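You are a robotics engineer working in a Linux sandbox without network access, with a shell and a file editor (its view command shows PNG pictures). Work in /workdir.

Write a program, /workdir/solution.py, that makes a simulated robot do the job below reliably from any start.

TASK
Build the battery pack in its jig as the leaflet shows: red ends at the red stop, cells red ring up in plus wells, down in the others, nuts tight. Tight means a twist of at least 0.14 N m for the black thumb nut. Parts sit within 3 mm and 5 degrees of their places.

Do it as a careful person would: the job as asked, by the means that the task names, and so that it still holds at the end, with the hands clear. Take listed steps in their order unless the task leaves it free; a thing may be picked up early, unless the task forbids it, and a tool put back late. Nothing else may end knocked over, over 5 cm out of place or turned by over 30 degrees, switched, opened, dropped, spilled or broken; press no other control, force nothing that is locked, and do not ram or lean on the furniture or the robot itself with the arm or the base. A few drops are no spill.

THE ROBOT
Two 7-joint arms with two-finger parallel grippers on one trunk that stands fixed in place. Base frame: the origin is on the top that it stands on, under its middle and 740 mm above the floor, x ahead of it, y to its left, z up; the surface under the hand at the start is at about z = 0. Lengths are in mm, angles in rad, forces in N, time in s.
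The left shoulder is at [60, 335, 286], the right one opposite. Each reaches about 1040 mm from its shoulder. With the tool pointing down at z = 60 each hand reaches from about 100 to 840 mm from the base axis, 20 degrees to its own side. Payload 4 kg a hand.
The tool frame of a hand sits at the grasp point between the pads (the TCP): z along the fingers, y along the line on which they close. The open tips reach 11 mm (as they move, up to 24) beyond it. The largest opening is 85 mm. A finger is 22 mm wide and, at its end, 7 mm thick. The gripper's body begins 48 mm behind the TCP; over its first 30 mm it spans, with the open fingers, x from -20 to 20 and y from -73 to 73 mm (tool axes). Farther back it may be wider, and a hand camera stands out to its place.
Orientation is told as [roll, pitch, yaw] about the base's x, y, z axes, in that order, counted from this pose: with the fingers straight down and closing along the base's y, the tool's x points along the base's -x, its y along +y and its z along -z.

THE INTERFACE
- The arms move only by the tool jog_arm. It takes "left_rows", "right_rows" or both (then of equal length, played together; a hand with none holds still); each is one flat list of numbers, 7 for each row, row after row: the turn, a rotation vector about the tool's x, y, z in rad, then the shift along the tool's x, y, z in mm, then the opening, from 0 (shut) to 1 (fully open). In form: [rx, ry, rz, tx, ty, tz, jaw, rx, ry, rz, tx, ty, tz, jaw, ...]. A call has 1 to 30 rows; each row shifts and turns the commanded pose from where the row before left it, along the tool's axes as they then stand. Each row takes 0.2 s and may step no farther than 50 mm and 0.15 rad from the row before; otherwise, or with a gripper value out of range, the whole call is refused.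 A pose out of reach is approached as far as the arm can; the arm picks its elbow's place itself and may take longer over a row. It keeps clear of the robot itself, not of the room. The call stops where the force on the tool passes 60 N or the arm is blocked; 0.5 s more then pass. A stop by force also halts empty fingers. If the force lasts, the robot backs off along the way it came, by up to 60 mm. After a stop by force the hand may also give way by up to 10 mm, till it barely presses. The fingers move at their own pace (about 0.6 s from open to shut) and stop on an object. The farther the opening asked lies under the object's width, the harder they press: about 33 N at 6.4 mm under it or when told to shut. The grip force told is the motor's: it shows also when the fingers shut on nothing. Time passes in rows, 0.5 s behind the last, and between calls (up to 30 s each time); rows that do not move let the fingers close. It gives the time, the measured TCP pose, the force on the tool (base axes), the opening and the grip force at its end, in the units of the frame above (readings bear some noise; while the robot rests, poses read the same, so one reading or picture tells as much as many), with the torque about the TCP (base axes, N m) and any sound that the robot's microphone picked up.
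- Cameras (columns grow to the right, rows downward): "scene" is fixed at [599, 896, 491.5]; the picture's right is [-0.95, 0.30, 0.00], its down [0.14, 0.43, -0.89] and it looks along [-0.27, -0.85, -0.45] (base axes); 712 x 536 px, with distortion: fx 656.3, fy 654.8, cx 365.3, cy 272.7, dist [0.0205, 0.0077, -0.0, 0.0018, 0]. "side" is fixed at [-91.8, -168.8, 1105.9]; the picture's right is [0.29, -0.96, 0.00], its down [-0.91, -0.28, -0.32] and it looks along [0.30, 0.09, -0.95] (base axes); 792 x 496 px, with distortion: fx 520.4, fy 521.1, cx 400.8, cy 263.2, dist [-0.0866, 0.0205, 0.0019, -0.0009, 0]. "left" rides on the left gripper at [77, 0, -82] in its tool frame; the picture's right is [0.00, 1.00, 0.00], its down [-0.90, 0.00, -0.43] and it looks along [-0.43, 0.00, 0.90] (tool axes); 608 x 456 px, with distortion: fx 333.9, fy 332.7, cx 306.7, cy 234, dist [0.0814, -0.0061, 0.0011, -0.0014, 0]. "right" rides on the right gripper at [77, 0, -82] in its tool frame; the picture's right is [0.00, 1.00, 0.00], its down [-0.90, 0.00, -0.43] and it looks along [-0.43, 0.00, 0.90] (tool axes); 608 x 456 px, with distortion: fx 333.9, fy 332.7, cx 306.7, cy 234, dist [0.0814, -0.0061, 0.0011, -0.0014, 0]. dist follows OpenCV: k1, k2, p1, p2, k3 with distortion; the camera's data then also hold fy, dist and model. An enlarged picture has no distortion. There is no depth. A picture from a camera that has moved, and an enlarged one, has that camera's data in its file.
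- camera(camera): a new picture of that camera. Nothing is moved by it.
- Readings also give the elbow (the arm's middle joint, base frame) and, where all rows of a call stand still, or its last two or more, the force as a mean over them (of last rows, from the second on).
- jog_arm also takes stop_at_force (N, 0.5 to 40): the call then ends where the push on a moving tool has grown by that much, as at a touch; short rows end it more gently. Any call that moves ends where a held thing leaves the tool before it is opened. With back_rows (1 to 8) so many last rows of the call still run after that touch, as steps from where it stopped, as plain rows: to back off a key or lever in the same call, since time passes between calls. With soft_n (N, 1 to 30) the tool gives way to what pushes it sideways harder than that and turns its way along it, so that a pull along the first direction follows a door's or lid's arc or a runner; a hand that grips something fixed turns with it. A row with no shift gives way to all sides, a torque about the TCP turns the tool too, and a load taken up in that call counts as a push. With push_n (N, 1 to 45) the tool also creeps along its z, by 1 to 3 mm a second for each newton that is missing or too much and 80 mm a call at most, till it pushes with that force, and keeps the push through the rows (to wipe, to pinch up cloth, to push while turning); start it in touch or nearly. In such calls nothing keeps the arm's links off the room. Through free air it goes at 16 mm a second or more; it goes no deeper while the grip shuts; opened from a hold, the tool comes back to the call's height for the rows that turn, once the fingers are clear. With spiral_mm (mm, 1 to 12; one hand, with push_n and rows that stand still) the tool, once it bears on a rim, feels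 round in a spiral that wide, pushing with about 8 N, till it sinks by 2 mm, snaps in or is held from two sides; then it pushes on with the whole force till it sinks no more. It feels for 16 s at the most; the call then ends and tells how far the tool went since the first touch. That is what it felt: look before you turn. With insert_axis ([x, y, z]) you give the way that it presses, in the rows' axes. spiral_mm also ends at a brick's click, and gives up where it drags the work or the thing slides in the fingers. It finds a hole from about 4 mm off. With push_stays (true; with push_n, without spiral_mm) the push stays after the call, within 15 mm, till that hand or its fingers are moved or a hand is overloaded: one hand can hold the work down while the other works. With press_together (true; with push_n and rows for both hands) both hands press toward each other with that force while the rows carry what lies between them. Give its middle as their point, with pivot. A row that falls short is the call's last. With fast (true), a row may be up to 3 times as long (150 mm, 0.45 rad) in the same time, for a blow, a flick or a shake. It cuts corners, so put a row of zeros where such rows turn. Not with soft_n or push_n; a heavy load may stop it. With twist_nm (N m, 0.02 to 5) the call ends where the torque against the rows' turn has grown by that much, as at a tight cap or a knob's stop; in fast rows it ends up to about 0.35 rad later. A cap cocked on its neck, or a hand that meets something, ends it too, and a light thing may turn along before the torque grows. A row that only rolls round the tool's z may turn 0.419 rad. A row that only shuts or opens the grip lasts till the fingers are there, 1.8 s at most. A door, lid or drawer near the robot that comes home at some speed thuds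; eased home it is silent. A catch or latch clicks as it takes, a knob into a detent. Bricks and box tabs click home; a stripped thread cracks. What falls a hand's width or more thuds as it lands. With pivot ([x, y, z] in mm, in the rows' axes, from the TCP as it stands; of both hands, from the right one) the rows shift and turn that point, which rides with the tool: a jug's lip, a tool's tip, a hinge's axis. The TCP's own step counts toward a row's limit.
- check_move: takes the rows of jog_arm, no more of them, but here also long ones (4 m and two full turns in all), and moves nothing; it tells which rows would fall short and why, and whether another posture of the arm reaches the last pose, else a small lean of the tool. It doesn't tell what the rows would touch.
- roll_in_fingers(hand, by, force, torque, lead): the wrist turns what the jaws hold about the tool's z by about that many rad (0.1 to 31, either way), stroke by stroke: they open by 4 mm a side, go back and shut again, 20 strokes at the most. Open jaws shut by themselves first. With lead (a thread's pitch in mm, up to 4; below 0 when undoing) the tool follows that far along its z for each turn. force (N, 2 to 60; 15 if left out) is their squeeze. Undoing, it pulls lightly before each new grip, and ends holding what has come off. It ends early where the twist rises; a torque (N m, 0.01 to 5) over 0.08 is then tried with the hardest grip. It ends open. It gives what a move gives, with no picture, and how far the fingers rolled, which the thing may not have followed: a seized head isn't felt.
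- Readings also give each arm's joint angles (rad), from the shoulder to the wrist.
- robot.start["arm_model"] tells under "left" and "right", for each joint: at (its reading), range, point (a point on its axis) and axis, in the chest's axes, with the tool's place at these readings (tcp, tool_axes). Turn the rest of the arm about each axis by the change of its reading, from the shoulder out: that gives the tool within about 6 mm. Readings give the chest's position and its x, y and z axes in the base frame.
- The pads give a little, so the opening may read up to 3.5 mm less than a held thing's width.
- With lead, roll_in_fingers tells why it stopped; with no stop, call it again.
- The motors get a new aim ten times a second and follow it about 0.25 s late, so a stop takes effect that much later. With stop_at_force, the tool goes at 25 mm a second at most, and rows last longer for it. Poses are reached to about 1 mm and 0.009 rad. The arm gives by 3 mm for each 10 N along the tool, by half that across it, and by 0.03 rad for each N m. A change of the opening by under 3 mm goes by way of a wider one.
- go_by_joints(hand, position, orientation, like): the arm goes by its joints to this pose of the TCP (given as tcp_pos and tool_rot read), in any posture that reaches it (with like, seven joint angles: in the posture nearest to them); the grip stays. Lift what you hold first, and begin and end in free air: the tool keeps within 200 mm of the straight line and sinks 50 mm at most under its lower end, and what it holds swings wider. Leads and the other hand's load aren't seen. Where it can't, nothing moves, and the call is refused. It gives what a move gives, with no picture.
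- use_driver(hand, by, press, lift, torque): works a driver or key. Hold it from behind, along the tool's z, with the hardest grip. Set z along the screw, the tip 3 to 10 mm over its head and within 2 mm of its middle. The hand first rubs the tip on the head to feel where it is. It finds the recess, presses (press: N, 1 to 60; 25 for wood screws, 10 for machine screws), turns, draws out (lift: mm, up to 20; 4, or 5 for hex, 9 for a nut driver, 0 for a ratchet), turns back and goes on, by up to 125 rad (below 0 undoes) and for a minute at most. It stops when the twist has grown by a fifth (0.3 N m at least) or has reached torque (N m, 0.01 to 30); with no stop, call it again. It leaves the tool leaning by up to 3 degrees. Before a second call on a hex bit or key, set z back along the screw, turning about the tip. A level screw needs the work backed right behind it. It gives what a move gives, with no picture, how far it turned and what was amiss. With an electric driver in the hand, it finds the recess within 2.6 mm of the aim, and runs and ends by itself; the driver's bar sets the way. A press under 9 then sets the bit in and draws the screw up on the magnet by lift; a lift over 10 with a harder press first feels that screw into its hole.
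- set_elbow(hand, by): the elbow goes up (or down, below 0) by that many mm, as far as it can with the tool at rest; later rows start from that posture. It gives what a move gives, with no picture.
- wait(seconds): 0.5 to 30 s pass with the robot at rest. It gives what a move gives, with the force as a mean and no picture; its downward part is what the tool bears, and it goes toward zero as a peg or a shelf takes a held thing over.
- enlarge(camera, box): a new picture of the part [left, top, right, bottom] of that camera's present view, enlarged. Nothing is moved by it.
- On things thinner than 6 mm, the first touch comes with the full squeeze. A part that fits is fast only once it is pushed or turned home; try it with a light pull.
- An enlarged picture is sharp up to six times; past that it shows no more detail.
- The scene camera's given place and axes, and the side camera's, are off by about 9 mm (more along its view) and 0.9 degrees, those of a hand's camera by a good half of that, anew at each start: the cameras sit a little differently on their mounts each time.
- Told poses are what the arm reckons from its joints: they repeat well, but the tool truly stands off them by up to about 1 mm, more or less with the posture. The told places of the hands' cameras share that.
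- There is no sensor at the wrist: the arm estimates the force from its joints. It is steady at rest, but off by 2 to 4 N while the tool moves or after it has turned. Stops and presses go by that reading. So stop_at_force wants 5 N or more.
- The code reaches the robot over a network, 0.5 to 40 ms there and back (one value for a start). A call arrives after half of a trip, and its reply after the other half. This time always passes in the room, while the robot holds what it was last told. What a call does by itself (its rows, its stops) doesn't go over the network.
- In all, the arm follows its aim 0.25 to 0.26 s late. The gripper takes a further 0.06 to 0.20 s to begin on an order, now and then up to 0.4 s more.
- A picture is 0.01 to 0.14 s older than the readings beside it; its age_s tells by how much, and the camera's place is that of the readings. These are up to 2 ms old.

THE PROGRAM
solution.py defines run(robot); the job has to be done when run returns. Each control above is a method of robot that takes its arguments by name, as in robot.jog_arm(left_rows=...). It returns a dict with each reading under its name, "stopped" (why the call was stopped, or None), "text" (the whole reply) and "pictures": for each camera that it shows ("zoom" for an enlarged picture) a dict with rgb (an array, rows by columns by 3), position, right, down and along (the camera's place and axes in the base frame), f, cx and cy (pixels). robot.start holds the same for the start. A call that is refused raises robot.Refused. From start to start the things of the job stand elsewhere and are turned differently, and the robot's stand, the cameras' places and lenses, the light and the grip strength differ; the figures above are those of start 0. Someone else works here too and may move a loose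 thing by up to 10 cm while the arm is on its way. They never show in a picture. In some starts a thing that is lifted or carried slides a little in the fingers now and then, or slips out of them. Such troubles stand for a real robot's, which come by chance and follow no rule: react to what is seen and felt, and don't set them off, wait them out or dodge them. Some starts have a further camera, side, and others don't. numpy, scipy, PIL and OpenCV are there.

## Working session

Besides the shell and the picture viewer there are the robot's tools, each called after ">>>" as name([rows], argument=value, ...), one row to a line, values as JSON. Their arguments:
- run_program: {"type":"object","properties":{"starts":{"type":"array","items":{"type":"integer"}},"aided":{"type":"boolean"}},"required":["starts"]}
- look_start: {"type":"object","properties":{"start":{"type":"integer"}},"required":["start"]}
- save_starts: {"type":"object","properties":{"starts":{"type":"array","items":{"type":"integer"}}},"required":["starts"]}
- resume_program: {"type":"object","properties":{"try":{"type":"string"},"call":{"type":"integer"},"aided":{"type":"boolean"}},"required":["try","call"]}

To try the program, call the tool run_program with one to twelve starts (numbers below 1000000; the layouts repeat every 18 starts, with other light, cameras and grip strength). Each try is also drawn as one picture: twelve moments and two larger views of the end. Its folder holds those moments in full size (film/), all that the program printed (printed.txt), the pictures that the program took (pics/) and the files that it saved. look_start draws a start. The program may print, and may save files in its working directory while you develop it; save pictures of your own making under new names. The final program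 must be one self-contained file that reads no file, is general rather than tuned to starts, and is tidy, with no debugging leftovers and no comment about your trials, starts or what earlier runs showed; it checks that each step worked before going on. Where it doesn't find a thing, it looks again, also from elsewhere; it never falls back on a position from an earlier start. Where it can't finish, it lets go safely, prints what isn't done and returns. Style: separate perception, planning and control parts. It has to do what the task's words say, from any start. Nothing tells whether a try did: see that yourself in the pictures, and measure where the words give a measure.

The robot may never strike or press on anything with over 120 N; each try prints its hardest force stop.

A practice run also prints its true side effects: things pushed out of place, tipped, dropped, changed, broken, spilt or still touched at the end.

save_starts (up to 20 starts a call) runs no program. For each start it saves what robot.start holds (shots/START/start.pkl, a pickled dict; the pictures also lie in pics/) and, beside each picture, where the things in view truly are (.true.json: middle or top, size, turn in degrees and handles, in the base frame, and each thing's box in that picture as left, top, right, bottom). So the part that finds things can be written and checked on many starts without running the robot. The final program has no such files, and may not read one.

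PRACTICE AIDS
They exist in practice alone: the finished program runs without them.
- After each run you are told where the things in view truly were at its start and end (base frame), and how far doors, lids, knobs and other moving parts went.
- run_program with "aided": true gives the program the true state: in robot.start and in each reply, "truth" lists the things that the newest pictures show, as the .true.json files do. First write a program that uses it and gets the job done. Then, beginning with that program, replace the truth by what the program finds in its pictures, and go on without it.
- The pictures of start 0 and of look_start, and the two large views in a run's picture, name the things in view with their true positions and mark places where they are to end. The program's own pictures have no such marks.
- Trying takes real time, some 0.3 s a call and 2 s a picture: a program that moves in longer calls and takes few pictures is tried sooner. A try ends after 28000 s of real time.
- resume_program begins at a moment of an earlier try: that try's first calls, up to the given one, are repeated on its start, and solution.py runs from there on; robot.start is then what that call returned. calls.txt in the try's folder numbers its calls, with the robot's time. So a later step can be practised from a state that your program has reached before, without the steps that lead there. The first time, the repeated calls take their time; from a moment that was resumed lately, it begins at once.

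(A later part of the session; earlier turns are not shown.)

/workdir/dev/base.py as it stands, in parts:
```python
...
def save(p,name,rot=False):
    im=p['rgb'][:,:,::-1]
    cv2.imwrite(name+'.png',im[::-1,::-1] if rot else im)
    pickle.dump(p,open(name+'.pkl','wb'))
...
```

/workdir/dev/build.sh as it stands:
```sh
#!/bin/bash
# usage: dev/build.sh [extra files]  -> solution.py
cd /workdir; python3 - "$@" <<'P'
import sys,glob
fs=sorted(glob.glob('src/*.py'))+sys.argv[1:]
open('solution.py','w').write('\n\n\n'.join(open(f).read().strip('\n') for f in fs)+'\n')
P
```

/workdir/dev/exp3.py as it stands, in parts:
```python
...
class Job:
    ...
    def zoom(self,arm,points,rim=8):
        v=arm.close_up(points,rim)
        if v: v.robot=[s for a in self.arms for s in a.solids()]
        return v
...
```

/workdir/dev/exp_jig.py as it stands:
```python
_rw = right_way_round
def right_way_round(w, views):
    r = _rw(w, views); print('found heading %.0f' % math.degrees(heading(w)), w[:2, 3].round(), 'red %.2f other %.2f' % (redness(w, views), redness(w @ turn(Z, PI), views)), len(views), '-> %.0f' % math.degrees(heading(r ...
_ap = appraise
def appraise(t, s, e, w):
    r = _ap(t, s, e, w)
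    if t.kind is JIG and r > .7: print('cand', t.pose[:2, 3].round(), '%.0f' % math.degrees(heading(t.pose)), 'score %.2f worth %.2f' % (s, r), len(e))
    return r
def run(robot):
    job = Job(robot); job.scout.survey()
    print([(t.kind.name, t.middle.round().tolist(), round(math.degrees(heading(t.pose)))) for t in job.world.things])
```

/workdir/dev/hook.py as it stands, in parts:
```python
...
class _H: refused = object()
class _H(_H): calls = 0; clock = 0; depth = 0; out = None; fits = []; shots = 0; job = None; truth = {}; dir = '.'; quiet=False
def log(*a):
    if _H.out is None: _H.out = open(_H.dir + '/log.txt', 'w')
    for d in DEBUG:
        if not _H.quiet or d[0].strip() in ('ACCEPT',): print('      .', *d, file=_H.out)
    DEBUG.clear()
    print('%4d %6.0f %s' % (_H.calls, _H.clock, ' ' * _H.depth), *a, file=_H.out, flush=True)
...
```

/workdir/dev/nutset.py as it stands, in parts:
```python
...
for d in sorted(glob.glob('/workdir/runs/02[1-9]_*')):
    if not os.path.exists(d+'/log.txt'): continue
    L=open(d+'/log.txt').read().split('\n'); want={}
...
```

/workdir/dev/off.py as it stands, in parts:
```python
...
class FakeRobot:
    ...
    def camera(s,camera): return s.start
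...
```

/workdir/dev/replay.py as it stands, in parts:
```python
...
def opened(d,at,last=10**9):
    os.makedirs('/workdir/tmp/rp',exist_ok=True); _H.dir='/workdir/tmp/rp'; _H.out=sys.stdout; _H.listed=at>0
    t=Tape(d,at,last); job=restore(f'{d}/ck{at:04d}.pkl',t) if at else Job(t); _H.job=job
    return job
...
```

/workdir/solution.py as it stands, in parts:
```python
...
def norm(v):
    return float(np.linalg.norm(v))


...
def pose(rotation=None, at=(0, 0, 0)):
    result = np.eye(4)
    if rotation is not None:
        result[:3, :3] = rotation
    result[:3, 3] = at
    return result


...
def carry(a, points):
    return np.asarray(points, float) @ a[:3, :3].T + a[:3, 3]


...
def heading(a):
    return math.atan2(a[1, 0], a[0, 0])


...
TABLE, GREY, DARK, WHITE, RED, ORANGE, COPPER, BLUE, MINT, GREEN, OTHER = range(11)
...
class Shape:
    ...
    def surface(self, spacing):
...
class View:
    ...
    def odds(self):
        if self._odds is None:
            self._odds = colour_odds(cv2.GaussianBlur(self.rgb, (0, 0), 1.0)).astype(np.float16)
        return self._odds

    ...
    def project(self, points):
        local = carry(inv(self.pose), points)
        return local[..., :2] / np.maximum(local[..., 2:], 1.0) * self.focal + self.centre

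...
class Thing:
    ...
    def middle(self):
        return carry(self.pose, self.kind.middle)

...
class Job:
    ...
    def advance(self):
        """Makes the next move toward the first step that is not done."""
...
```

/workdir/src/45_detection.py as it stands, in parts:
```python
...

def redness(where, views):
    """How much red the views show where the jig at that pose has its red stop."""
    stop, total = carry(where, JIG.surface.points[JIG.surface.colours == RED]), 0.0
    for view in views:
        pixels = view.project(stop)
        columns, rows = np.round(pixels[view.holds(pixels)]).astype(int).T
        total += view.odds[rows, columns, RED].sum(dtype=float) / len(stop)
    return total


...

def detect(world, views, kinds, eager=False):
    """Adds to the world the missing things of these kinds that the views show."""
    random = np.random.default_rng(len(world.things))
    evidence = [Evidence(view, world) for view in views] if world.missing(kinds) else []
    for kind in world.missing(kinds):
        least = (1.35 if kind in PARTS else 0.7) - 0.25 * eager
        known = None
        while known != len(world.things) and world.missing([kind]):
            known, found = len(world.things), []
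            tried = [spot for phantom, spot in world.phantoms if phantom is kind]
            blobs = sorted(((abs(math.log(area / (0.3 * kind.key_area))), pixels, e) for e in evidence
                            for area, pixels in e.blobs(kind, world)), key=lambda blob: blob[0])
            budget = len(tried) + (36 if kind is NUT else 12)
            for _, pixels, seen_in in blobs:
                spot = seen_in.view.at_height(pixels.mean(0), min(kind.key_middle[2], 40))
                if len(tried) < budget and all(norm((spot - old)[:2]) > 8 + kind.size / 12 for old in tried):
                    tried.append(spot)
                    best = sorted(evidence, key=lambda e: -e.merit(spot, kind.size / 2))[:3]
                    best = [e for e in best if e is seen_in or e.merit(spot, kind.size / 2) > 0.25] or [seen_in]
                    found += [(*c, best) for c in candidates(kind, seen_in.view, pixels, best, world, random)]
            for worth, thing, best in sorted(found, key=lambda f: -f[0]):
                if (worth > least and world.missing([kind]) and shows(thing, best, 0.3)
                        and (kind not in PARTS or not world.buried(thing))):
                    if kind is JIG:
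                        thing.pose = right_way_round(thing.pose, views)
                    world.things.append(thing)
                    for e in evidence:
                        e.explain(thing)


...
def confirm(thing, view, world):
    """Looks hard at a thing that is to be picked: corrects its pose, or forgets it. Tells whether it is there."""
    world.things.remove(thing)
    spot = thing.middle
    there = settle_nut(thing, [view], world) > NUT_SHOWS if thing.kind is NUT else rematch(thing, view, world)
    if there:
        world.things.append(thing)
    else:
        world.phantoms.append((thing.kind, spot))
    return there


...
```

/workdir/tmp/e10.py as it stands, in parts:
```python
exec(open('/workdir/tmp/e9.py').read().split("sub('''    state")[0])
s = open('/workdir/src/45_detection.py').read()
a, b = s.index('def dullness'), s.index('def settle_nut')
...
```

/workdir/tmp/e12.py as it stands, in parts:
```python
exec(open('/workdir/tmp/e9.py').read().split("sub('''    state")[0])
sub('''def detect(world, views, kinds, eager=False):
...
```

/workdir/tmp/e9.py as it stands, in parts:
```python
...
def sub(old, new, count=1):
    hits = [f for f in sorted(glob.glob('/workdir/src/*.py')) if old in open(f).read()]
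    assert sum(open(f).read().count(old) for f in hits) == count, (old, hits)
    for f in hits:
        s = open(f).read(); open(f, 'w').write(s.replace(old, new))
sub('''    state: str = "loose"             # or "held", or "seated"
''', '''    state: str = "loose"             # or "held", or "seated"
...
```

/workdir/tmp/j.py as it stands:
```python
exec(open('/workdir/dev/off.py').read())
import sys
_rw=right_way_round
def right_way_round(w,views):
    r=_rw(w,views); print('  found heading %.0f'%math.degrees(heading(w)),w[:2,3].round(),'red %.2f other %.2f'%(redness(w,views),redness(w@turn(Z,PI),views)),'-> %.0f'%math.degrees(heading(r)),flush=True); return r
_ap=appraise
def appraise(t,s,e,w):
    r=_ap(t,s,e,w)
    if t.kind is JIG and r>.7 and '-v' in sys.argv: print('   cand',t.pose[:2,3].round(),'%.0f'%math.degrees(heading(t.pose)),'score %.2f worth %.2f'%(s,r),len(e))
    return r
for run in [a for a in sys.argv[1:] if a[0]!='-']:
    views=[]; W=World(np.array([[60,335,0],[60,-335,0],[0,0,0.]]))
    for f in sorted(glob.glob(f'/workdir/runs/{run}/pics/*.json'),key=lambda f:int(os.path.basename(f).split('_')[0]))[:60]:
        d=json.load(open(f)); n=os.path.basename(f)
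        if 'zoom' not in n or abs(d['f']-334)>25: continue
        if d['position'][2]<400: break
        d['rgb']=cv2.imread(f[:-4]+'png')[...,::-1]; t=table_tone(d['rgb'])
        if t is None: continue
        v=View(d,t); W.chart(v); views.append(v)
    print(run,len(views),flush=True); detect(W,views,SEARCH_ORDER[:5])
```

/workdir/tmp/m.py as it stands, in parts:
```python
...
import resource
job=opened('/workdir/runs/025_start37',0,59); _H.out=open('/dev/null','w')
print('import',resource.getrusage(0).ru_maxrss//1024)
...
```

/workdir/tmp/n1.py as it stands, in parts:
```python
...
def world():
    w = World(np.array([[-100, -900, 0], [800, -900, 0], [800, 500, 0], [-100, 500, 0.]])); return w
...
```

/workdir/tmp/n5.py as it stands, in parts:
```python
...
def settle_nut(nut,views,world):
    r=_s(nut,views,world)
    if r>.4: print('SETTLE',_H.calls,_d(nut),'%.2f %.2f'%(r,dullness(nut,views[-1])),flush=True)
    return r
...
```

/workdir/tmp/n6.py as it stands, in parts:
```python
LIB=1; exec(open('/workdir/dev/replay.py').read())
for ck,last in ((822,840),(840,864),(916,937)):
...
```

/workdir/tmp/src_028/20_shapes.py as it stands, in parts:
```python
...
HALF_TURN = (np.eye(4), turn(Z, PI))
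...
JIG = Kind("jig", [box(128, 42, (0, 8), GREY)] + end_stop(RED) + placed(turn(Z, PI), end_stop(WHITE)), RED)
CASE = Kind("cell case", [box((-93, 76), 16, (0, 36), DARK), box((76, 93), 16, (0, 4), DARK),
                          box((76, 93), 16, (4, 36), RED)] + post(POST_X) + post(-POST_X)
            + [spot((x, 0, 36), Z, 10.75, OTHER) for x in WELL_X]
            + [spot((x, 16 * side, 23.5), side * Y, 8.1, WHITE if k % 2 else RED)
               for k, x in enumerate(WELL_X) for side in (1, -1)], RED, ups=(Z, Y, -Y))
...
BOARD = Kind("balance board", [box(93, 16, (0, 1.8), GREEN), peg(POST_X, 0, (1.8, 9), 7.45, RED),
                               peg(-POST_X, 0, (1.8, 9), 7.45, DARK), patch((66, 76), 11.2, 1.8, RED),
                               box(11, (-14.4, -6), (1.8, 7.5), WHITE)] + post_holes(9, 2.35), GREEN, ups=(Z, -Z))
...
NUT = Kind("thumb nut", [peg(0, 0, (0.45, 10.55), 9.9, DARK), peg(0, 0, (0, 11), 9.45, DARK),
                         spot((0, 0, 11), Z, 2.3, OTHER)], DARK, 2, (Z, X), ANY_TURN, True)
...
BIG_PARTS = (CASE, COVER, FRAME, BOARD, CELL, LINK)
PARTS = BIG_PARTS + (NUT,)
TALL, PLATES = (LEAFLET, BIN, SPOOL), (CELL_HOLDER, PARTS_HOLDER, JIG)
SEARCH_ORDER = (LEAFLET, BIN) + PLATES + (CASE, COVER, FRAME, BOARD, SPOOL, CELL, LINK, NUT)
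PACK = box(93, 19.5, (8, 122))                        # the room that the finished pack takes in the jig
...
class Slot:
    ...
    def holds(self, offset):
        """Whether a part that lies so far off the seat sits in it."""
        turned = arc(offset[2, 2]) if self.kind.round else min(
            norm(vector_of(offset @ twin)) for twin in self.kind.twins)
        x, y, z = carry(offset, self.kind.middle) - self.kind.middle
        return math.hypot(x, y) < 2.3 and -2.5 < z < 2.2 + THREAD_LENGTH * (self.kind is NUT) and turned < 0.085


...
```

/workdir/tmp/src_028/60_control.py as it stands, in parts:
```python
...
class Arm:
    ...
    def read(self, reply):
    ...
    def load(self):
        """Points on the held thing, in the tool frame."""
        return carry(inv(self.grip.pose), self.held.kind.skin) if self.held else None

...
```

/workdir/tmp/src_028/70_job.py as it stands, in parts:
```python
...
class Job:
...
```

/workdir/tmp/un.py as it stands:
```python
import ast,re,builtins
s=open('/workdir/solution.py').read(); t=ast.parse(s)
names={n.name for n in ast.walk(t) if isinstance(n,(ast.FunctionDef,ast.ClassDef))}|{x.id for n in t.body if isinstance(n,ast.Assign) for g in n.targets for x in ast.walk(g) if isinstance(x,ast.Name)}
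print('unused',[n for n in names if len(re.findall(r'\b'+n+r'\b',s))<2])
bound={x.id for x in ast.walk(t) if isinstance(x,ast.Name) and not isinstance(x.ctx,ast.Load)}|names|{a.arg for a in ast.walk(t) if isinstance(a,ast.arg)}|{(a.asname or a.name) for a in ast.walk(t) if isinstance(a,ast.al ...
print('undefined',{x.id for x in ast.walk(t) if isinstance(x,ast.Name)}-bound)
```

>>> resume_program(try="028_start148", call=1)

```text
start 148: the program crashed; ended at 1 s after 0 calls; force stops 0; side effects: none; picture: runs/029_start148/film.png
truly, at the start (base frame, mm): cell case middle [497.0, -141.0, 58.0], turned -20.0 degrees; white cell frame middle [485.0, 118.0, 9.0], turned -72.0 degrees; green balance board middle [285.0, -129.0, 23.0], turned 92.0 degrees; blue pack cover middle [101.0, 146.0, 10.0], turned -108.0 degrees; red-ringed cell middle [283.0, 524.0, 41.0], turned -112.0 degrees; red-ringed cell middle [309.0, 457.0, 41.0], turned 78.0 degrees; red-ringed cell middle [352.0, 433.0, 41.0], turned -157.0 degrees; red-ringed cell middle [459.0, 618.0, 11.0], turned 1.0 degrees; red-ringed cell middle [465.0, 470.0, 41.0], turned -90.0 degrees; red-ringed cell middle [436.0, 317.0, 11.0], turned -178.0 degrees; orange cell link middle [169.0, 361.0, 7.0], turned 170.0 degrees; orange cell link middle [598.0, 482.0, 7.0], turned 175.0 degrees; orange cell link middle [486.0, 263.0, 7.0], turned 98.0 degrees; black thumb nut middle [138.0, 545.0, 6.0], turned -27.0 degrees; black thumb nut middle [280.0, 302.0, 6.0], turned -148.0 degrees; cell holder middle [360.0, 470.0, 11.0], turned -90.0 degrees
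truly, at the end (base frame, mm): cell case middle [497.0, -141.0, 58.0], turned -20.0 degrees; white cell frame middle [485.0, 118.0, 9.0], turned -72.0 degrees; green balance board middle [285.0, -129.0, 23.0], turned 92.0 degrees; blue pack cover middle [101.0, 146.0, 10.0], turned -108.0 degrees; red-ringed cell middle [283.0, 524.0, 41.0], turned -112.0 degrees; red-ringed cell middle [309.0, 457.0, 41.0], turned 78.0 degrees; red-ringed cell middle [352.0, 433.0, 41.0], turned -157.0 degrees; red-ringed cell middle [459.0, 618.0, 11.0], turned 1.0 degrees; red-ringed cell middle [465.0, 470.0, 41.0], turned -90.0 degrees; red-ringed cell middle [436.0, 317.0, 11.0], turned -178.0 degrees; orange cell link middle [169.0, 361.0, 7.0], turned 170.0 degrees; orange cell link middle [598.0, 482.0, 7.0], turned 175.0 degrees; orange cell link middle [486.0, 263.0, 7.0], turned 98.0 degrees; black thumb nut middle [138.0, 545.0, 6.0], turned -27.0 degrees; black thumb nut middle [280.0, 302.0, 6.0], turned -148.0 degrees; pack parts holder middle [319.0, -128.0, 9.0], turned -88.0 degrees
Traceback (most recent call last):
  File "solution.py", line 2945, in run
    job = Job(robot); job.scout.survey()
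  File "solution.py", line 2802, in __init__
    self.crew = Crew(robot)
                ~~~~^^^^^^^
  File "solution.py", line 2267, in __init__
    self.arms = [Arm(robot, side) for side in ("left", "right")]
                 ~~~^^^^^^^^^^^^^
  File "solution.py", line 2105, in __init__
    self.camera = CAMERA @ shift(0, 0, carry(inv(self.pose @ CAMERA), start["pictures"][side]["position"])[2])
                                                                      ~~~~~~~~~~~~~~~~~^^^^^^
KeyError: 'left'
```

```bash
cd /workdir; ls runs/028_start148/pics | head -8; python3 - <<'E'
s=open('dev/exp_jig.py').read()
s=s.replace("    job = Job(robot);","""    import json, os
    for side in ('left', 'right'):
        f = f'/workdir/runs/028_start148/pics/000_{side}.json'
        robot.start['pictures'][side] = json.load(open(f)) if os.path.exists(f) else robot.camera(camera=side)['pictures'][side]
    if 'arm_model' not in robot.start:
        import pickle; robot.start['arm_model'] = pickle.load(open('/workdir/shots/4/start.pkl', 'rb'))['arm_model']
    job = Job(robot);""")
open('dev/exp_jig.py','w').write(s)
E
dev/build.sh dev/exp_jig.py
```

```text
000_left.json
000_left.png
000_right.json
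000_right.png
000_scene.json
000_scene.png
000_side.json
000_side.png
```

>>> resume_program(try="028_start148", call=1)

```text
start 148: the program ran to its end; ended at 54 s after 44 calls; force stops 0; side effects: none; picture: runs/030_start148/film.png
truly, at the start (base frame, mm): cell case middle [497.0, -141.0, 58.0], turned -20.0 degrees; white cell frame middle [485.0, 118.0, 9.0], turned -72.0 degrees; green balance board middle [285.0, -129.0, 23.0], turned 92.0 degrees; blue pack cover middle [101.0, 146.0, 10.0], turned -108.0 degrees; red-ringed cell middle [283.0, 524.0, 41.0], turned -112.0 degrees; red-ringed cell middle [309.0, 457.0, 41.0], turned 78.0 degrees; red-ringed cell middle [352.0, 433.0, 41.0], turned -157.0 degrees; red-ringed cell middle [459.0, 618.0, 11.0], turned 1.0 degrees; red-ringed cell middle [465.0, 470.0, 41.0], turned -90.0 degrees; red-ringed cell middle [436.0, 317.0, 11.0], turned -178.0 degrees; orange cell link middle [169.0, 361.0, 7.0], turned 170.0 degrees; orange cell link middle [598.0, 482.0, 7.0], turned 175.0 degrees; orange cell link middle [486.0, 263.0, 7.0], turned 98.0 degrees; black thumb nut middle [138.0, 545.0, 6.0], turned -27.0 degrees; black thumb nut middle [280.0, 302.0, 6.0], turned -148.0 degrees; cell holder middle [360.0, 470.0, 11.0], turned -90.0 degrees
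truly, at the end (base frame, mm): cell case middle [497.0, -141.0, 58.0], turned -20.0 degrees; white cell frame middle [485.0, 118.0, 9.0], turned -72.0 degrees; green balance board middle [285.0, -129.0, 23.0], turned 92.0 degrees; blue pack cover middle [101.0, 146.0, 10.0], turned -108.0 degrees; red-ringed cell middle [283.0, 524.0, 41.0], turned -112.0 degrees; red-ringed cell middle [309.0, 457.0, 41.0], turned 78.0 degrees; red-ringed cell middle [352.0, 433.0, 41.0], turned -157.0 degrees; red-ringed cell middle [459.0, 618.0, 11.0], turned 1.0 degrees; red-ringed cell middle [465.0, 470.0, 41.0], turned -90.0 degrees; red-ringed cell middle [436.0, 317.0, 11.0], turned -178.0 degrees; orange cell link middle [169.0, 361.0, 7.0], turned 170.0 degrees; orange cell link middle [598.0, 482.0, 7.0], turned 175.0 degrees; orange cell link middle [486.0, 263.0, 7.0], turned 98.0 degrees; black thumb nut middle [138.0, 545.0, 6.0], turned -27.0 degrees; black thumb nut middle [280.0, 302.0, 6.0], turned -148.0 degrees; blue wire reel middle [710.0, -370.0, 25.0], turned -90.0 degrees
cand [359. 190.] -90 score 0.87 worth 2.17 3
cand [361. 191.] 90 score 0.92 worth 2.12 3
found heading -90 [359. 190.] red 2.45 other 0.00 10 -> -90
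[('leaflet', [668.0, 236.0, 100.0], -87), ('bin', [678.0, 762.0, 35.0], -176), ('cell holder', [363.0, 472.0, 5.0], 0), ('parts holder', [319.0, -127.0, 2.0], 1), ('jig', [359.0, 190.0, 6.0], -90), ('cell case', [496.0, -141.0, 27.0], -20), ('pack cover', [101.0, 146.0, 14.0], -108), ('cell frame', [485.0, 119.0, 10.0], 108), ('balance board', [284.0, -128.0, 22.0], 92), ('wire reel', [706.0, -371.0, 25.0], -78), ('cell', [306.0, 459.0, 41.0], -112), ('cell', [437.0, 318.0, 10.0], -88), ('cell', [466.0, 473.0, 41.0], 119), ('cell', [278.0, 525.0, 41.0], -32), ('cell', [351.0, 433.0, 42.0], -134), ('cell link', [487.0, 267.0, 6.0], 98), ('cell link', [598.0, 484.0, 6.0], 174), ('cell link', [169.0, 362.0, 6.0], 171), ('thumb nut', [280.0, 303.0, 5.0], -161), ('thumb nut', [137.0, 545.0, 5.0], -113), ('board rest', [284.0, -128.0, 12.0], 92)]
```

```bash
cd /workdir; export OMP_NUM_THREADS=1; grep -n "^BOARD =" -A5 src/20_shapes.py; cat > tmp/e13.py <<'E'
exec(open('/workdir/tmp/e9.py').read().split("sub('''    state")[0])
s = open('/workdir/src/45_detection.py').read()
a, b = s.index('def redness'), s.index('def detect(')
open('/workdir/src/45_detection.py', 'w').write(s[:a] + '''def redness(kind, where, views):
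    """How much red the views show where a kind at that pose has its red end."""
    reds = kind.surface.points[kind.surface.colours == RED]
    end, total = carry(where, reds[reds[:, 0] > reds[:, 0].max() - 25]), 0.0
    for view in views:
        pixels = view.project(end)
        columns, rows = np.round(pixels[view.holds(pixels)]).astype(int).T
        total += view.odds[rows, columns, RED].sum(dtype=float) / len(end)
    return total


def right_way_round(thing, views):
    """Turns a thing end for end if its red shows at the other end; edges hardly tell the ends apart."""
    if thing.kind in RED_ENDED:
        own, other = (redness(thing.kind, thing.pose @ twin, views) for twin in HALF_TURN)
        if other > 2 * own + 0.05:
            thing.pose = thing.pose @ HALF_TURN[1]


''' + s[b:])
sub('''                    if kind is JIG:
                        thing.pose = right_way_round(thing.pose, views)
''', '''                    right_way_round(thing, views)
''')
sub('''    if there:
        world.things.append(thing)
''', '''    if there:
        right_way_round(thing, [view])
        world.things.append(thing)
''')
sub('''PARTS = BIG_PARTS + (NUT,)
''', '''PARTS = BIG_PARTS + (NUT,)
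RED_ENDED = (JIG, CASE, BOARD)
''')
E
python3 tmp/e13.py; cat > tmp/n7.py <<'E'
LIB=1; exec(open('/workdir/dev/replay.py').read())
import re
_r=right_way_round
def right_way_round(t,views):
    if t.kind in RED_ENDED: print(run,t.kind.name,len(views),'%.2f %.2f'%tuple(redness(t.kind,t.pose@w,views) for w in HALF_TURN),flush=True)
    _r(t,views)
for run in sys.argv[1:]:
    d='/workdir/runs/'+run
    cks=[int(m) for m in re.findall(r'^ *(\d+) +\d+  pick (?:cell case|balance board)',open(d+'/log.txt').read(),re.M)]
    for ck in cks[:3]:
        try:
            job=opened(d,ck,ck+7); _H.out=open('/dev/null','w'); job.advance()
        except (Done,Exception) as e:
            if not isinstance(e,(Done,Setback)): print(run,ck,repr(e)[:100])
E
cat > tmp/j2.py <<'E'
s=open('/workdir/tmp/j.py').read(); a,b=s.index('_rw='),s.index('_ap=')
exec(s[:a]+'''_r=right_way_round
def right_way_round(t,views):
    if t.kind in RED_ENDED: print('  ',t.kind.name,t.middle.round(),'%.0f'%math.degrees(heading(t.pose)),'%.2f %.2f'%tuple(redness(t.kind,t.pose@w,views) for w in HALF_TURN),flush=True)
    _r(t,views)
'''+s[b:].replace('SEARCH_ORDER[:5]','SEARCH_ORDER[:9]'))
E
(timeout 100 python3 tmp/n7.py 025_start37 025_start42 025_start45 025_start52 024_start31 024_start32 024_start33 024_start35 > tmp/y1.txt 2>&1 &); timeout 95 python3 tmp/j2.py 028_start148 028_start208 028_start169 028_start129 028_start188; cat tmp/y1.txt; dev/build.sh; python3 tmp/un.py; awk 'length>120{print FNR}' solution.py
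```

```text
186:BOARD = Kind("balance board", [box(93, 16, (0, 1.8), GREEN), peg(POST_X, 0, (1.8, 9), 7.45, RED),
187-                               peg(-POST_X, 0, (1.8, 9), 7.45, DARK), patch((66, 76), 11.2, 1.8, RED),
188-                               box(11, (-14.4, -6), (1.8, 7.5), WHITE)] + post_holes(9, 2.35), GREEN, ups=(Z, -Z))
189-BOARD.pinched(Z, Y, 32, (-5, -2.5, 0.3), ALONG).pinched(-Z, Y, 32, (2,), ALONG)
190-
191-COVER = Kind("pack cover", [box(93, 19.5, (17, 20), BLUE), box(93, (17, 19.5), (0, 17), BLUE),
028_start148 14
   jig [357. 186.   5.] -90 3.34 0.00
   balance board [ 284. -129.    7.] 92 3.13 0.00
028_start208 15
   jig [359.  92.   6.] -90 3.27 0.00
   balance board [ 286. -223.   17.] 87 1.15 0.00
028_start169 15
025_start37 cell case 1 0.96 0.00
025_start37 balance board 1 0.80 0.00
025_start42 cell case 1 0.66 0.00
025_start42 balance board 1 0.87 0.00
025_start45 cell case 1 0.57 0.00
025_start45 balance board 1 0.80 0.00
025_start52 cell case 1 0.90 0.00
025_start52 balance board 1 0.78 0.00
024_start31 balance board 1 0.86 0.00
024_start32 cell case 1 0.65 0.00
024_start32 balance board 1 0.84 0.00
024_start33 cell case 1 0.98 0.00
024_start33 balance board 1 0.84 0.00
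024_start35 cell case 1 0.96 0.00
024_start35 balance board 1 0.86 0.00
unused ['__post_init__']
undefined set()
```

```bash
cd /workdir; pkill -f tmp/j2.py; pkill -f tmp/n7.py; dev/build.sh; python3 -m py_compile solution.py && cp solution.py tmp/solution_clean_031.py; grep -c "" solution.py; grep -n "open(\|truth\|pickle\|/workdir" solution.py; tail -9 solution.py; free -m | sed -n 2p
```

```text
2938

def run(robot):
    job = Job(robot)
    try:
        job.run()
    finally:
        job.finish()
        undone = job.undone()
        print("Not done: " + "; ".join(undone) if undone else "The pack is built and both nuts are tight.")
Mem:            3984         352        2932          13         956        3632
```

>>> run_program(starts=[166,227,228,229,231,232,235])

```text
start 166: the program ran to its end; ended at 962 s after 654 calls; force stops 0; side effects: none; picture: runs/031_start166/film.png
truly, at the start (base frame, mm): cell case middle [497.0, -141.0, 58.0], turned -20.0 degrees; white cell frame middle [485.0, 118.0, 9.0], turned -72.0 degrees; green balance board middle [285.0, -129.0, 23.0], turned 92.0 degrees; blue pack cover middle [101.0, 146.0, 10.0], turned -108.0 degrees; red-ringed cell middle [283.0, 524.0, 41.0], turned -112.0 degrees; red-ringed cell middle [309.0, 457.0, 41.0], turned 78.0 degrees; red-ringed cell middle [352.0, 433.0, 41.0], turned -157.0 degrees; red-ringed cell middle [459.0, 618.0, 11.0], turned 1.0 degrees; red-ringed cell middle [465.0, 470.0, 41.0], turned -90.0 degrees; red-ringed cell middle [436.0, 317.0, 11.0], turned -178.0 degrees; orange cell link middle [169.0, 361.0, 7.0], turned 170.0 degrees; orange cell link middle [598.0, 482.0, 7.0], turned 175.0 degrees; orange cell link middle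 [486.0, 263.0, 7.0], turned 98.0 degrees; black thumb nut middle [138.0, 545.0, 6.0], turned -27.0 degrees; black thumb nut middle [280.0, 302.0, 6.0], turned -148.0 degrees; cell holder middle [360.0, 470.0, 11.0], turned -90.0 degrees
truly, at the end (base frame, mm): cell case middle [360.0, 190.0, 62.0], turned -90.0 degrees; white cell frame middle [360.0, 190.0, 77.0], turned -90.0 degrees; green balance board middle [285.0, -129.0, 23.0], turned 92.0 degrees; blue pack cover middle [101.0, 146.0, 10.0], turned -108.0 degrees; red-ringed cell middle [360.0, 227.0, 47.0], turned 163.0 degrees; red-ringed cell middle [360.0, 252.0, 47.0], turned 9.0 degrees; red-ringed cell middle [360.0, 177.0, 47.0], turned 159.0 degrees; red-ringed cell middle [360.0, 202.0, 47.0], turned 96.0 degrees; red-ringed cell middle [360.0, 127.0, 47.0], turned 129.0 degrees; red-ringed cell middle [360.0, 152.0, 47.0], turned 124.0 degrees; orange cell link middle [91.0, 376.0, 7.0], turned 171.0 degrees; orange cell link middle [360.0, 189.0, 90.0], turned 90.0 degrees; orange cell link middle [360.0, 140.0, 90.0], turned 90.0 degrees; black thumb nut middle [138.0, 545.0, 6.0], turned -27.0 degrees; black thumb nut middle [280.0, 302.0, 6.0], turned -148.0 degrees
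link 2: the fingers did not shut on the cell link
link 2: the cell link is not where it was
link 3: no hand can take the cell link
link 3: no hand can take the cell link
link 3: no hand can take the cell link
link 3: no hand can take the cell link
link 3: no hand can take the cell link
link 3: no hand can take the cell link
link 3: no hand can take the cell link
link 3: no hand can take the cell link
link 3: no hand can take the cell link
link 3: no hand can take the cell link
link 3: no hand can take the cell link
link 3: no hand can take the cell link
link 3: no hand can take the cell link
link 3: no hand can take the cell link
Not done: link 3; the balance board; the cover; the nut at the red end; the nut at the white end; tightening the nut at the red end; tightening the nut at the white end

start 227: the program ran to its end; ended at 1548 s after 846 calls; force stops 0; side effects: none; picture: runs/031_start227/film.png
truly, at the start (base frame, mm): cell case middle [331.0, -581.0, 60.0], turned -70.0 degrees; white cell frame middle [301.0, -306.0, 16.0], turned 178.0 degrees; green balance board middle [195.0, -630.0, 23.0], turned 110.0 degrees; blue pack cover middle [167.0, -723.0, 16.0], turned 109.0 degrees; red-ringed cell middle [304.0, 133.0, 35.0], turned -28.0 degrees; red-ringed cell middle [351.0, -4.0, 41.0], turned -68.0 degrees; red-ringed cell middle [360.0, -116.0, 41.0], turned 25.0 degrees; red-ringed cell middle [546.0, 99.0, 35.0], turned -102.0 degrees; red-ringed cell middle [526.0, -93.0, 35.0], turned -139.0 degrees; red-ringed cell middle [476.0, -180.0, 35.0], turned -50.0 degrees; orange cell link middle [69.0, -221.0, 7.0], turned 75.0 degrees; orange cell link middle [228.0, -202.0, 7.0], turned 43.0 degrees; orange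 cell link middle [156.0, -281.0, 7.0], turned -149.0 degrees; black thumb nut middle [277.0, -5.0, 12.0], turned -117.0 degrees; black thumb nut middle [278.0, -251.0, 6.0], turned 120.0 degrees; cell holder middle [360.0, -30.0, 11.0], turned -90.0 degrees
truly, at the end (base frame, mm): cell case middle [360.0, -310.0, 62.0], turned -90.0 degrees; white cell frame middle [360.0, -309.0, 77.0], turned 90.0 degrees; green balance board middle [360.0, -310.0, 101.0], turned -90.0 degrees; blue pack cover middle [360.0, -310.0, 99.0], turned -90.0 degrees; red-ringed cell middle [360.0, -247.0, 47.0], turned -69.0 degrees; red-ringed cell middle [360.0, -297.0, 47.0], turned 10.0 degrees; red-ringed cell middle [360.0, -322.0, 47.0], turned -37.0 degrees; red-ringed cell middle [360.0, -272.0, 47.0], turned -67.0 degrees; red-ringed cell middle [360.0, -347.0, 47.0], turned 38.0 degrees; red-ringed cell middle [360.0, -372.0, 47.0], turned -74.0 degrees; orange cell link middle [360.0, -259.0, 89.0], turned 90.0 degrees; orange cell link middle [361.0, -359.0, 89.0], turned 90.0 degrees; orange cell link middle [360.0, -309.0, 89.0], turned -90.0 degrees; black thumb nut middle [360.0, -394.0, 114.0], turned 36.0 degrees; black thumb nut middle [360.0, -226.0, 115.0], turned -149.0 degrees; pack parts holder middle [227.0, -618.0, 9.0], turned -70.0 degrees
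the nut at the red end: the thumb nut has moved
the nut at the red end: the thumb nut is not where it was
The pack is built and both nuts are tight.

start 228: the program ran to its end; ended at 1582 s after 877 calls; force stops 0; side effects: none; picture: runs/031_start228/film.png
truly, at the start (base frame, mm): cell case middle [457.0, -379.0, 60.0], turned -103.0 degrees; white cell frame middle [353.0, -346.0, 15.0], turned -78.0 degrees; green balance board middle [282.0, -361.0, 23.0], turned 102.0 degrees; blue pack cover middle [195.0, -110.0, 10.0], turned 67.0 degrees; red-ringed cell middle [415.0, 295.0, 41.0], turned 180.0 degrees; red-ringed cell middle [418.0, 172.0, 41.0], turned -9.0 degrees; red-ringed cell middle [424.0, 99.0, 41.0], turned -132.0 degrees; red-ringed cell middle [328.0, 383.0, 35.0], turned 88.0 degrees; red-ringed cell middle [473.0, 224.0, 41.0], turned 19.0 degrees; red-ringed cell middle [548.0, 78.0, 11.0], turned 84.0 degrees; orange cell link middle [363.0, -1.0, 15.0], turned 76.0 degrees; orange cell link middle [469.0, 28.0, 7.0], turned -10.0 degrees; orange cell link middle [445.0, -86.0, 7.0], turned 148.0 degrees; black thumb nut middle [147.0, 281.0, 6.0], turned 92.0 degrees; black thumb nut middle [166.0, 56.0, 6.0], turned -157.0 degrees; leaflet middle [628.0, -194.0, 133.0], turned -88.0 degrees
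truly, at the end (base frame, mm): cell case middle [360.0, -60.0, 62.0], turned -90.0 degrees; white cell frame middle [360.0, -60.0, 77.0], turned -90.0 degrees; green balance board middle [360.0, -60.0, 101.0], turned -90.0 degrees; blue pack cover middle [360.0, -60.0, 99.0], turned 89.0 degrees; red-ringed cell middle [360.0, -97.0, 47.0], turned 172.0 degrees; red-ringed cell middle [360.0, -22.0, 47.0], turned -44.0 degrees; red-ringed cell middle [360.0, -72.0, 47.0], turned -171.0 degrees; red-ringed cell middle [360.0, -47.0, 47.0], turned 71.0 degrees; red-ringed cell middle [359.0, -122.0, 47.0], turned -108.0 degrees; red-ringed cell middle [361.0, 3.0, 47.0], turned -13.0 degrees; orange cell link middle [360.0, -9.0, 89.0], turned 89.0 degrees; orange cell link middle [360.0, -59.0, 89.0], turned -91.0 degrees; orange cell link middle [360.0, -109.0, 89.0], turned 89.0 degrees; black thumb nut middle [360.0, 24.0, 115.0], turned 161.0 degrees; black thumb nut middle [360.0, -144.0, 115.0], turned 38.0 degrees
a cell, ring down, in well 4: the cell has moved
a cell, ring down, in well 6: the cell is not where it was
The pack is built and both nuts are tight.

start 229: the program ran to its end; ended at 1653 s after 931 calls; force stops 0; side effects: none; picture: runs/031_start229/film.png
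truly, at the start (base frame, mm): cell case middle [291.0, -203.0, 60.0], turned -94.0 degrees; white cell frame middle [172.0, 107.0, 9.0], turned 91.0 degrees; green balance board middle [220.0, -169.0, 23.0], turned 91.0 degrees; blue pack cover middle [87.0, -192.0, 15.0], turned 160.0 degrees; red-ringed cell middle [338.0, 516.0, 41.0], turned -149.0 degrees; red-ringed cell middle [273.0, 434.0, 41.0], turned -94.0 degrees; red-ringed cell middle [314.0, 362.0, 41.0], turned 28.0 degrees; red-ringed cell middle [399.0, 524.0, 41.0], turned -47.0 degrees; red-ringed cell middle [391.0, 451.0, 41.0], turned -123.0 degrees; red-ringed cell middle [414.0, 148.0, 35.0], turned 156.0 degrees; orange cell link middle [520.0, 500.0, 7.0], turned -76.0 degrees; orange cell link middle [278.0, 488.0, 13.0], turned -9.0 degrees; orange cell link middle [305.0, 146.0, 15.0], turned 122.0 degrees; black thumb nut middle [179.0, 440.0, 12.0], turned 88.0 degrees; leaflet middle [581.0, 61.0, 133.0], turned -82.0 degrees; cell holder middle [310.0, 420.0, 11.0], turned -90.0 degrees
truly, at the end (base frame, mm): cell case middle [310.0, 140.0, 62.0], turned -90.0 degrees; white cell frame middle [310.0, 140.0, 77.0], turned 90.0 degrees; green balance board middle [310.0, 140.0, 101.0], turned -90.0 degrees; blue pack cover middle [310.0, 140.0, 99.0], turned 90.0 degrees; red-ringed cell middle [310.0, 177.0, 47.0], turned 124.0 degrees; red-ringed cell middle [310.0, 202.0, 47.0], turned 108.0 degrees; red-ringed cell middle [310.0, 153.0, 47.0], turned -148.0 degrees; red-ringed cell middle [310.0, 102.0, 47.0], turned -134.0 degrees; red-ringed cell middle [310.0, 128.0, 47.0], turned 153.0 degrees; red-ringed cell middle [310.0, 78.0, 47.0], turned 147.0 degrees;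 orange cell link middle [310.0, 140.0, 89.0], turned -90.0 degrees; orange cell link middle [310.0, 190.0, 89.0], turned -90.0 degrees; orange cell link middle [310.0, 90.0, 89.0], turned 90.0 degrees; black thumb nut middle [310.0, 224.0, 115.0], turned 178.0 degrees; black thumb nut middle [310.0, 56.0, 115.0], turned -153.0 degrees
the nut at the red end: the right arm fell short
the nut at the white end: the thumb nut slipped from the left hand
The pack is built and both nuts are tight.

start 231: the program ran to its end; ended at 1608 s after 882 calls; force stops 0; side effects: none; picture: runs/031_start231/film.png
truly, at the start (base frame, mm): cell case middle [425.0, -188.0, 60.0], turned -60.0 degrees; white cell frame middle [265.0, -16.0, 13.0], turned -38.0 degrees; green balance board middle [323.0, -237.0, 23.0], turned 98.0 degrees; blue pack cover middle [201.0, -258.0, 13.0], turned -99.0 degrees; red-ringed cell middle [468.0, 523.0, 35.0], turned 125.0 degrees; red-ringed cell middle [327.0, 324.0, 41.0], turned -150.0 degrees; red-ringed cell middle [413.0, 271.0, 41.0], turned 115.0 degrees; red-ringed cell middle [453.0, 471.0, 41.0], turned -27.0 degrees; red-ringed cell middle [547.0, 383.0, 10.0], turned -89.0 degrees; red-ringed cell middle [467.0, 199.0, 35.0], turned -164.0 degrees; orange cell link middle [419.0, 186.0, 7.0], turned 82.0 degrees; orange cell link middle [234.0, 279.0, 13.0], turned -86.0 degrees; orange cell link middle [213.0, 174.0, 7.0], turned -60.0 degrees; black thumb nut middle [102.0, 399.0, 6.0], turned 143.0 degrees; black thumb nut middle [132.0, 328.0, 6.0], turned 81.0 degrees; cell holder middle [360.0, 370.0, 11.0], turned -90.0 degrees
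truly, at the end (base frame, mm): cell case middle [360.0, 90.0, 62.0], turned -90.0 degrees; white cell frame middle [359.0, 91.0, 77.0], turned -90.0 degrees; green balance board middle [359.0, 90.0, 101.0], turned -90.0 degrees; blue pack cover middle [359.0, 90.0, 99.0], turned -90.0 degrees; red-ringed cell middle [360.0, 103.0, 47.0], turned -97.0 degrees; red-ringed cell middle [360.0, 153.0, 47.0], turned -148.0 degrees; red-ringed cell middle [360.0, 78.0, 47.0], turned 67.0 degrees; red-ringed cell middle [360.0, 128.0, 47.0], turned -75.0 degrees; red-ringed cell middle [359.0, 53.0, 47.0], turned 56.0 degrees; red-ringed cell middle [359.0, 28.0, 47.0], turned 109.0 degrees; orange cell link middle [360.0, 140.0, 89.0], turned -90.0 degrees; orange cell link middle [360.0, 41.0, 89.0], turned -90.0 degrees; orange cell link middle [360.0, 90.0, 89.0], turned -89.0 degrees; black thumb nut middle [360.0, 174.0, 115.0], turned 47.0 degrees; black thumb nut middle [360.0, 6.0, 115.0], turned -154.0 degrees; pack parts holder middle [357.0, -232.0, 9.0], turned -82.0 degrees
the nut at the red end: the right arm fell short
The pack is built and both nuts are tight.

start 232: the program ran to its end; ended at 1724 s after 965 calls; force stops 0; side effects: none; picture: runs/031_start232/film.png
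truly, at the start (base frame, mm): cell case middle [451.0, -237.0, 60.0], turned 63.0 degrees; white cell frame middle [341.0, 163.0, 17.0], turned -170.0 degrees; green balance board middle [315.0, -138.0, 23.0], turned 77.0 degrees; blue pack cover middle [196.0, -132.0, 16.0], turned 38.0 degrees; red-ringed cell middle [331.0, 607.0, 41.0], turned -140.0 degrees; red-ringed cell middle [326.0, 532.0, 41.0], turned 9.0 degrees; red-ringed cell middle [281.0, 488.0, 41.0], turned -59.0 degrees; red-ringed cell middle [535.0, 566.0, 11.0], turned 75.0 degrees; red-ringed cell middle [579.0, 423.0, 35.0], turned -44.0 degrees; red-ringed cell middle [280.0, 255.0, 35.0], turned -89.0 degrees; orange cell link middle [434.0, 446.0, 13.0], turned -18.0 degrees; orange cell link middle [486.0, 228.0, 7.0], turned -110.0 degrees; orange cell link middle [259.0, 34.0, 7.0], turned -172.0 degrees; black thumb nut middle [215.0, 655.0, 9.0], turned 83.0 degrees; black thumb nut middle [186.0, 517.0, 12.0], turned -7.0 degrees; pack parts holder middle [348.0, -145.0, 9.0], turned -103.0 degrees
truly, at the end (base frame, mm): cell case middle [360.0, 190.0, 62.0], turned -90.0 degrees; white cell frame middle [360.0, 190.0, 77.0], turned -90.0 degrees; green balance board middle [360.0, 190.0, 101.0], turned -90.0 degrees; blue pack cover middle [360.0, 190.0, 99.0], turned 90.0 degrees; red-ringed cell middle [360.0, 227.0, 47.0], turned 154.0 degrees; red-ringed cell middle [360.0, 177.0, 47.0], turned -49.0 degrees; red-ringed cell middle [360.0, 252.0, 47.0], turned -177.0 degrees; red-ringed cell middle [360.0, 152.0, 47.0], turned -124.0 degrees; red-ringed cell middle [360.0, 127.0, 47.0], turned -22.0 degrees; red-ringed cell middle [360.0, 202.0, 47.0], turned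 -149.0 degrees; orange cell link middle [361.0, 239.0, 89.0], turned -90.0 degrees; orange cell link middle [361.0, 139.0, 89.0], turned -91.0 degrees; orange cell link middle [361.0, 189.0, 89.0], turned -90.0 degrees; black thumb nut middle [360.0, 106.0, 115.0], turned -104.0 degrees; black thumb nut middle [360.0, 274.0, 115.0], turned 31.0 degrees
the frame: the cell frame slipped from the right hand
the nut at the red end: the thumb nut has to be taken in another way
the nut at the white end: the thumb nut has moved
the nut at the white end: the thumb nut is not where it was
The pack is built and both nuts are tight.

start 235: the program ran to its end; ended at 1566 s after 901 calls; force stops 0; side effects: none; picture: runs/031_start235/film.png
truly, at the start (base frame, mm): cell case middle [161.0, -180.0, 58.0], turned 162.0 degrees; white cell frame middle [404.0, 121.0, 17.0], turned -178.0 degrees; green balance board middle [305.0, -207.0, 23.0], turned 89.0 degrees; blue pack cover middle [197.0, -6.0, 10.0], turned -26.0 degrees; red-ringed cell middle [304.0, 532.0, 35.0], turned 45.0 degrees; red-ringed cell middle [380.0, 432.0, 41.0], turned -168.0 degrees; red-ringed cell middle [370.0, 236.0, 16.0], turned 13.0 degrees; red-ringed cell middle [472.0, 533.0, 11.0], turned 0.0 degrees; red-ringed cell middle [426.0, 425.0, 41.0], turned -101.0 degrees; red-ringed cell middle [450.0, 352.0, 41.0], turned 149.0 degrees; orange cell link middle [534.0, 232.0, 7.0], turned -71.0 degrees; orange cell link middle [244.0, 269.0, 12.0], turned -83.0 degrees; orange cell link middle [191.0, 107.0, 7.0], turned 36.0 degrees; black thumb nut middle [147.0, 356.0, 6.0], turned -30.0 degrees; cell holder middle [366.0, 379.0, 11.0], turned -89.0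 degrees; pack parts holder middle [339.0, -207.0, 9.0], turned -91.0 degrees
truly, at the end (base frame, mm): cell case middle [360.0, 90.0, 62.0], turned -90.0 degrees; white cell frame middle [360.0, 90.0, 77.0], turned 90.0 degrees; green balance board middle [360.0, 90.0, 101.0], turned -90.0 degrees; blue pack cover middle [360.0, 90.0, 99.0], turned -90.0 degrees; red-ringed cell middle [360.0, 153.0, 47.0], turned 34.0 degrees; red-ringed cell middle [360.0, 128.0, 47.0], turned 128.0 degrees; red-ringed cell middle [360.0, 53.0, 47.0], turned 15.0 degrees; red-ringed cell middle [360.0, 103.0, 47.0], turned -178.0 degrees; red-ringed cell middle [360.0, 78.0, 47.0], turned 180.0 degrees; red-ringed cell middle [360.0, 28.0, 47.0], turned 118.0 degrees; orange cell link middle [360.0, 40.0, 89.0], turned -91.0 degrees; orange cell link middle [360.0, 141.0, 89.0], turned -90.0 degrees; orange cell link middle [360.0, 91.0, 89.0], turned 90.0 degrees; black thumb nut middle [360.0, 6.0, 115.0], turned -51.0 degrees; black thumb nut middle [360.0, 174.0, 115.0], turned -164.0 degrees
the nut at the red end: the thumb nut slipped from the right hand
The pack is built and both nuts are tight.
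```

```bash
cd /workdir; export OMP_NUM_THREADS=1; cmp solution.py tmp/solution_clean_031.py && echo same; timeout 60 python3 - <<'E'
import glob,json,os
import numpy as np
from PIL import Image, ImageDraw
R={'028_start169':(360,-10),'028_start188':(310,40),'028_start208':(360,90),'031_start166':(360,190),'031_start227':(360,-310),'031_start228':(360,-60),'031_start229':(310,140),'031_start231':(360,90),'031_start232':(360,190),'031_start235':(360,90),'028_start90':(360,-10),'028_start110':(360,-10),'028_start129':(360,90)}
W=Image.new('RGB',(4*480,4*360))
def num(f): return int(os.path.basename(f).split('_')[0])
def proj(d,p):
    q=np.array([d['right'],d['down'],d['along']])@(np.array(p,float)-d['position']); return np.array([q[0]/q[2]*d['f']+d['cx'],q[1]/q[2]*d['f']+d['cy']]) if q[2]>50 else np.array([-1e4,-1e4])
for n,(r,(x,y)) in enumerate(R.items()):
    best=None; fs=sorted(glob.glob(f'runs/{r}/pics/*zoom.json'),key=num); N=num(fs[-1])
    for f in fs:
        if num(f)<(0.7 if '166' in r else 0.64)*N: continue
        d=json.load(open(f)); P=np.array([proj(d,(x,y+s*120,z)) for s in(-1,1) for z in(10,100)])
        if (P>0).all() and (P<(608,456)).all():
            w=np.array(d['position'])-(x,y,50); side=abs(w[0])/np.linalg.norm(w); sc=side*np.ptp(P,axis=0).max()
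            if not best or sc>best[0]: best=(sc,f)
    if best:
        im=Image.open(best[1][:-4]+'png').convert('RGB').resize((480,360)).point(lambda v:255*(v/255)**.75); ImageDraw.Draw(im).text((4,4),r[4:]+' '+os.path.basename(best[1]),fill='yellow'); W.paste(im,(n%4*480,n//4*360))
# the link beside the base in start 166
fs=sorted(glob.glob('runs/031_start166/pics/*zoom.json'),key=num)
hit=[f for f in fs if ((p:=proj(json.load(open(f)),(91,376,7)))>60).all() and (p<(548,396)).all()]
print([num(f) for f in hit])
for k,f in enumerate((hit[0],hit[len(hit)//3],hit[-1])):
    im=Image.open(f[:-4]+'png').convert('RGB'); u=proj(json.load(open(f)),(91,376,7)); dr=ImageDraw.Draw(im); dr.ellipse((u[0]-40,u[1]-40,u[0]+40,u[1]+40),outline='yellow'); dr.text((4,4),'166 '+os.path.basename(f),fill='yellow'); W.paste(im.resize((480,360)),((k+1)*480,1080))
W.save('tmp/b.png')
E
grep -n "def roll" -A12 solution.py; grep -h roll runs/031_start227/calls.txt | tail -3
```

```text
same
[20, 26, 32, 76, 183, 226, 399, 413, 550, 566, 631, 632, 637, 638, 643, 644, 652, 653, 657, 658, 662, 663, 670, 671, 674, 675, 678, 679, 684, 685, 686, 687, 690, 691, 696, 697, 702, 703]
2224:    def roll(self, by, torque):
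2225-        """Turns a nut in the fingers; tells how far, and whether the twist rose to the torque."""
2226-        reply = self.after(self.robot.roll_in_fingers(hand=self.side, by=by, force=15, torque=torque,
2227-                                                      lead=math.copysign(THREAD_PITCH, by)))
2228-        self.jaw = self.opening / FULL_OPENING
2229-        return abs(float(reply.get("fingers rolled", 0))), "torque" in (self.stopped or "")
2230-
2231-    def settle(self):
2232-        if not self.settled:
2233-            self.after(self.robot.wait(seconds=0.5))
2234-            self.settled = True
2235-
2236-    # ---- looking ----
808 1428.0 s roll_in_fingers
824 1506.0 s roll_in_fingers
839 1538.7 s roll_in_fingers
```

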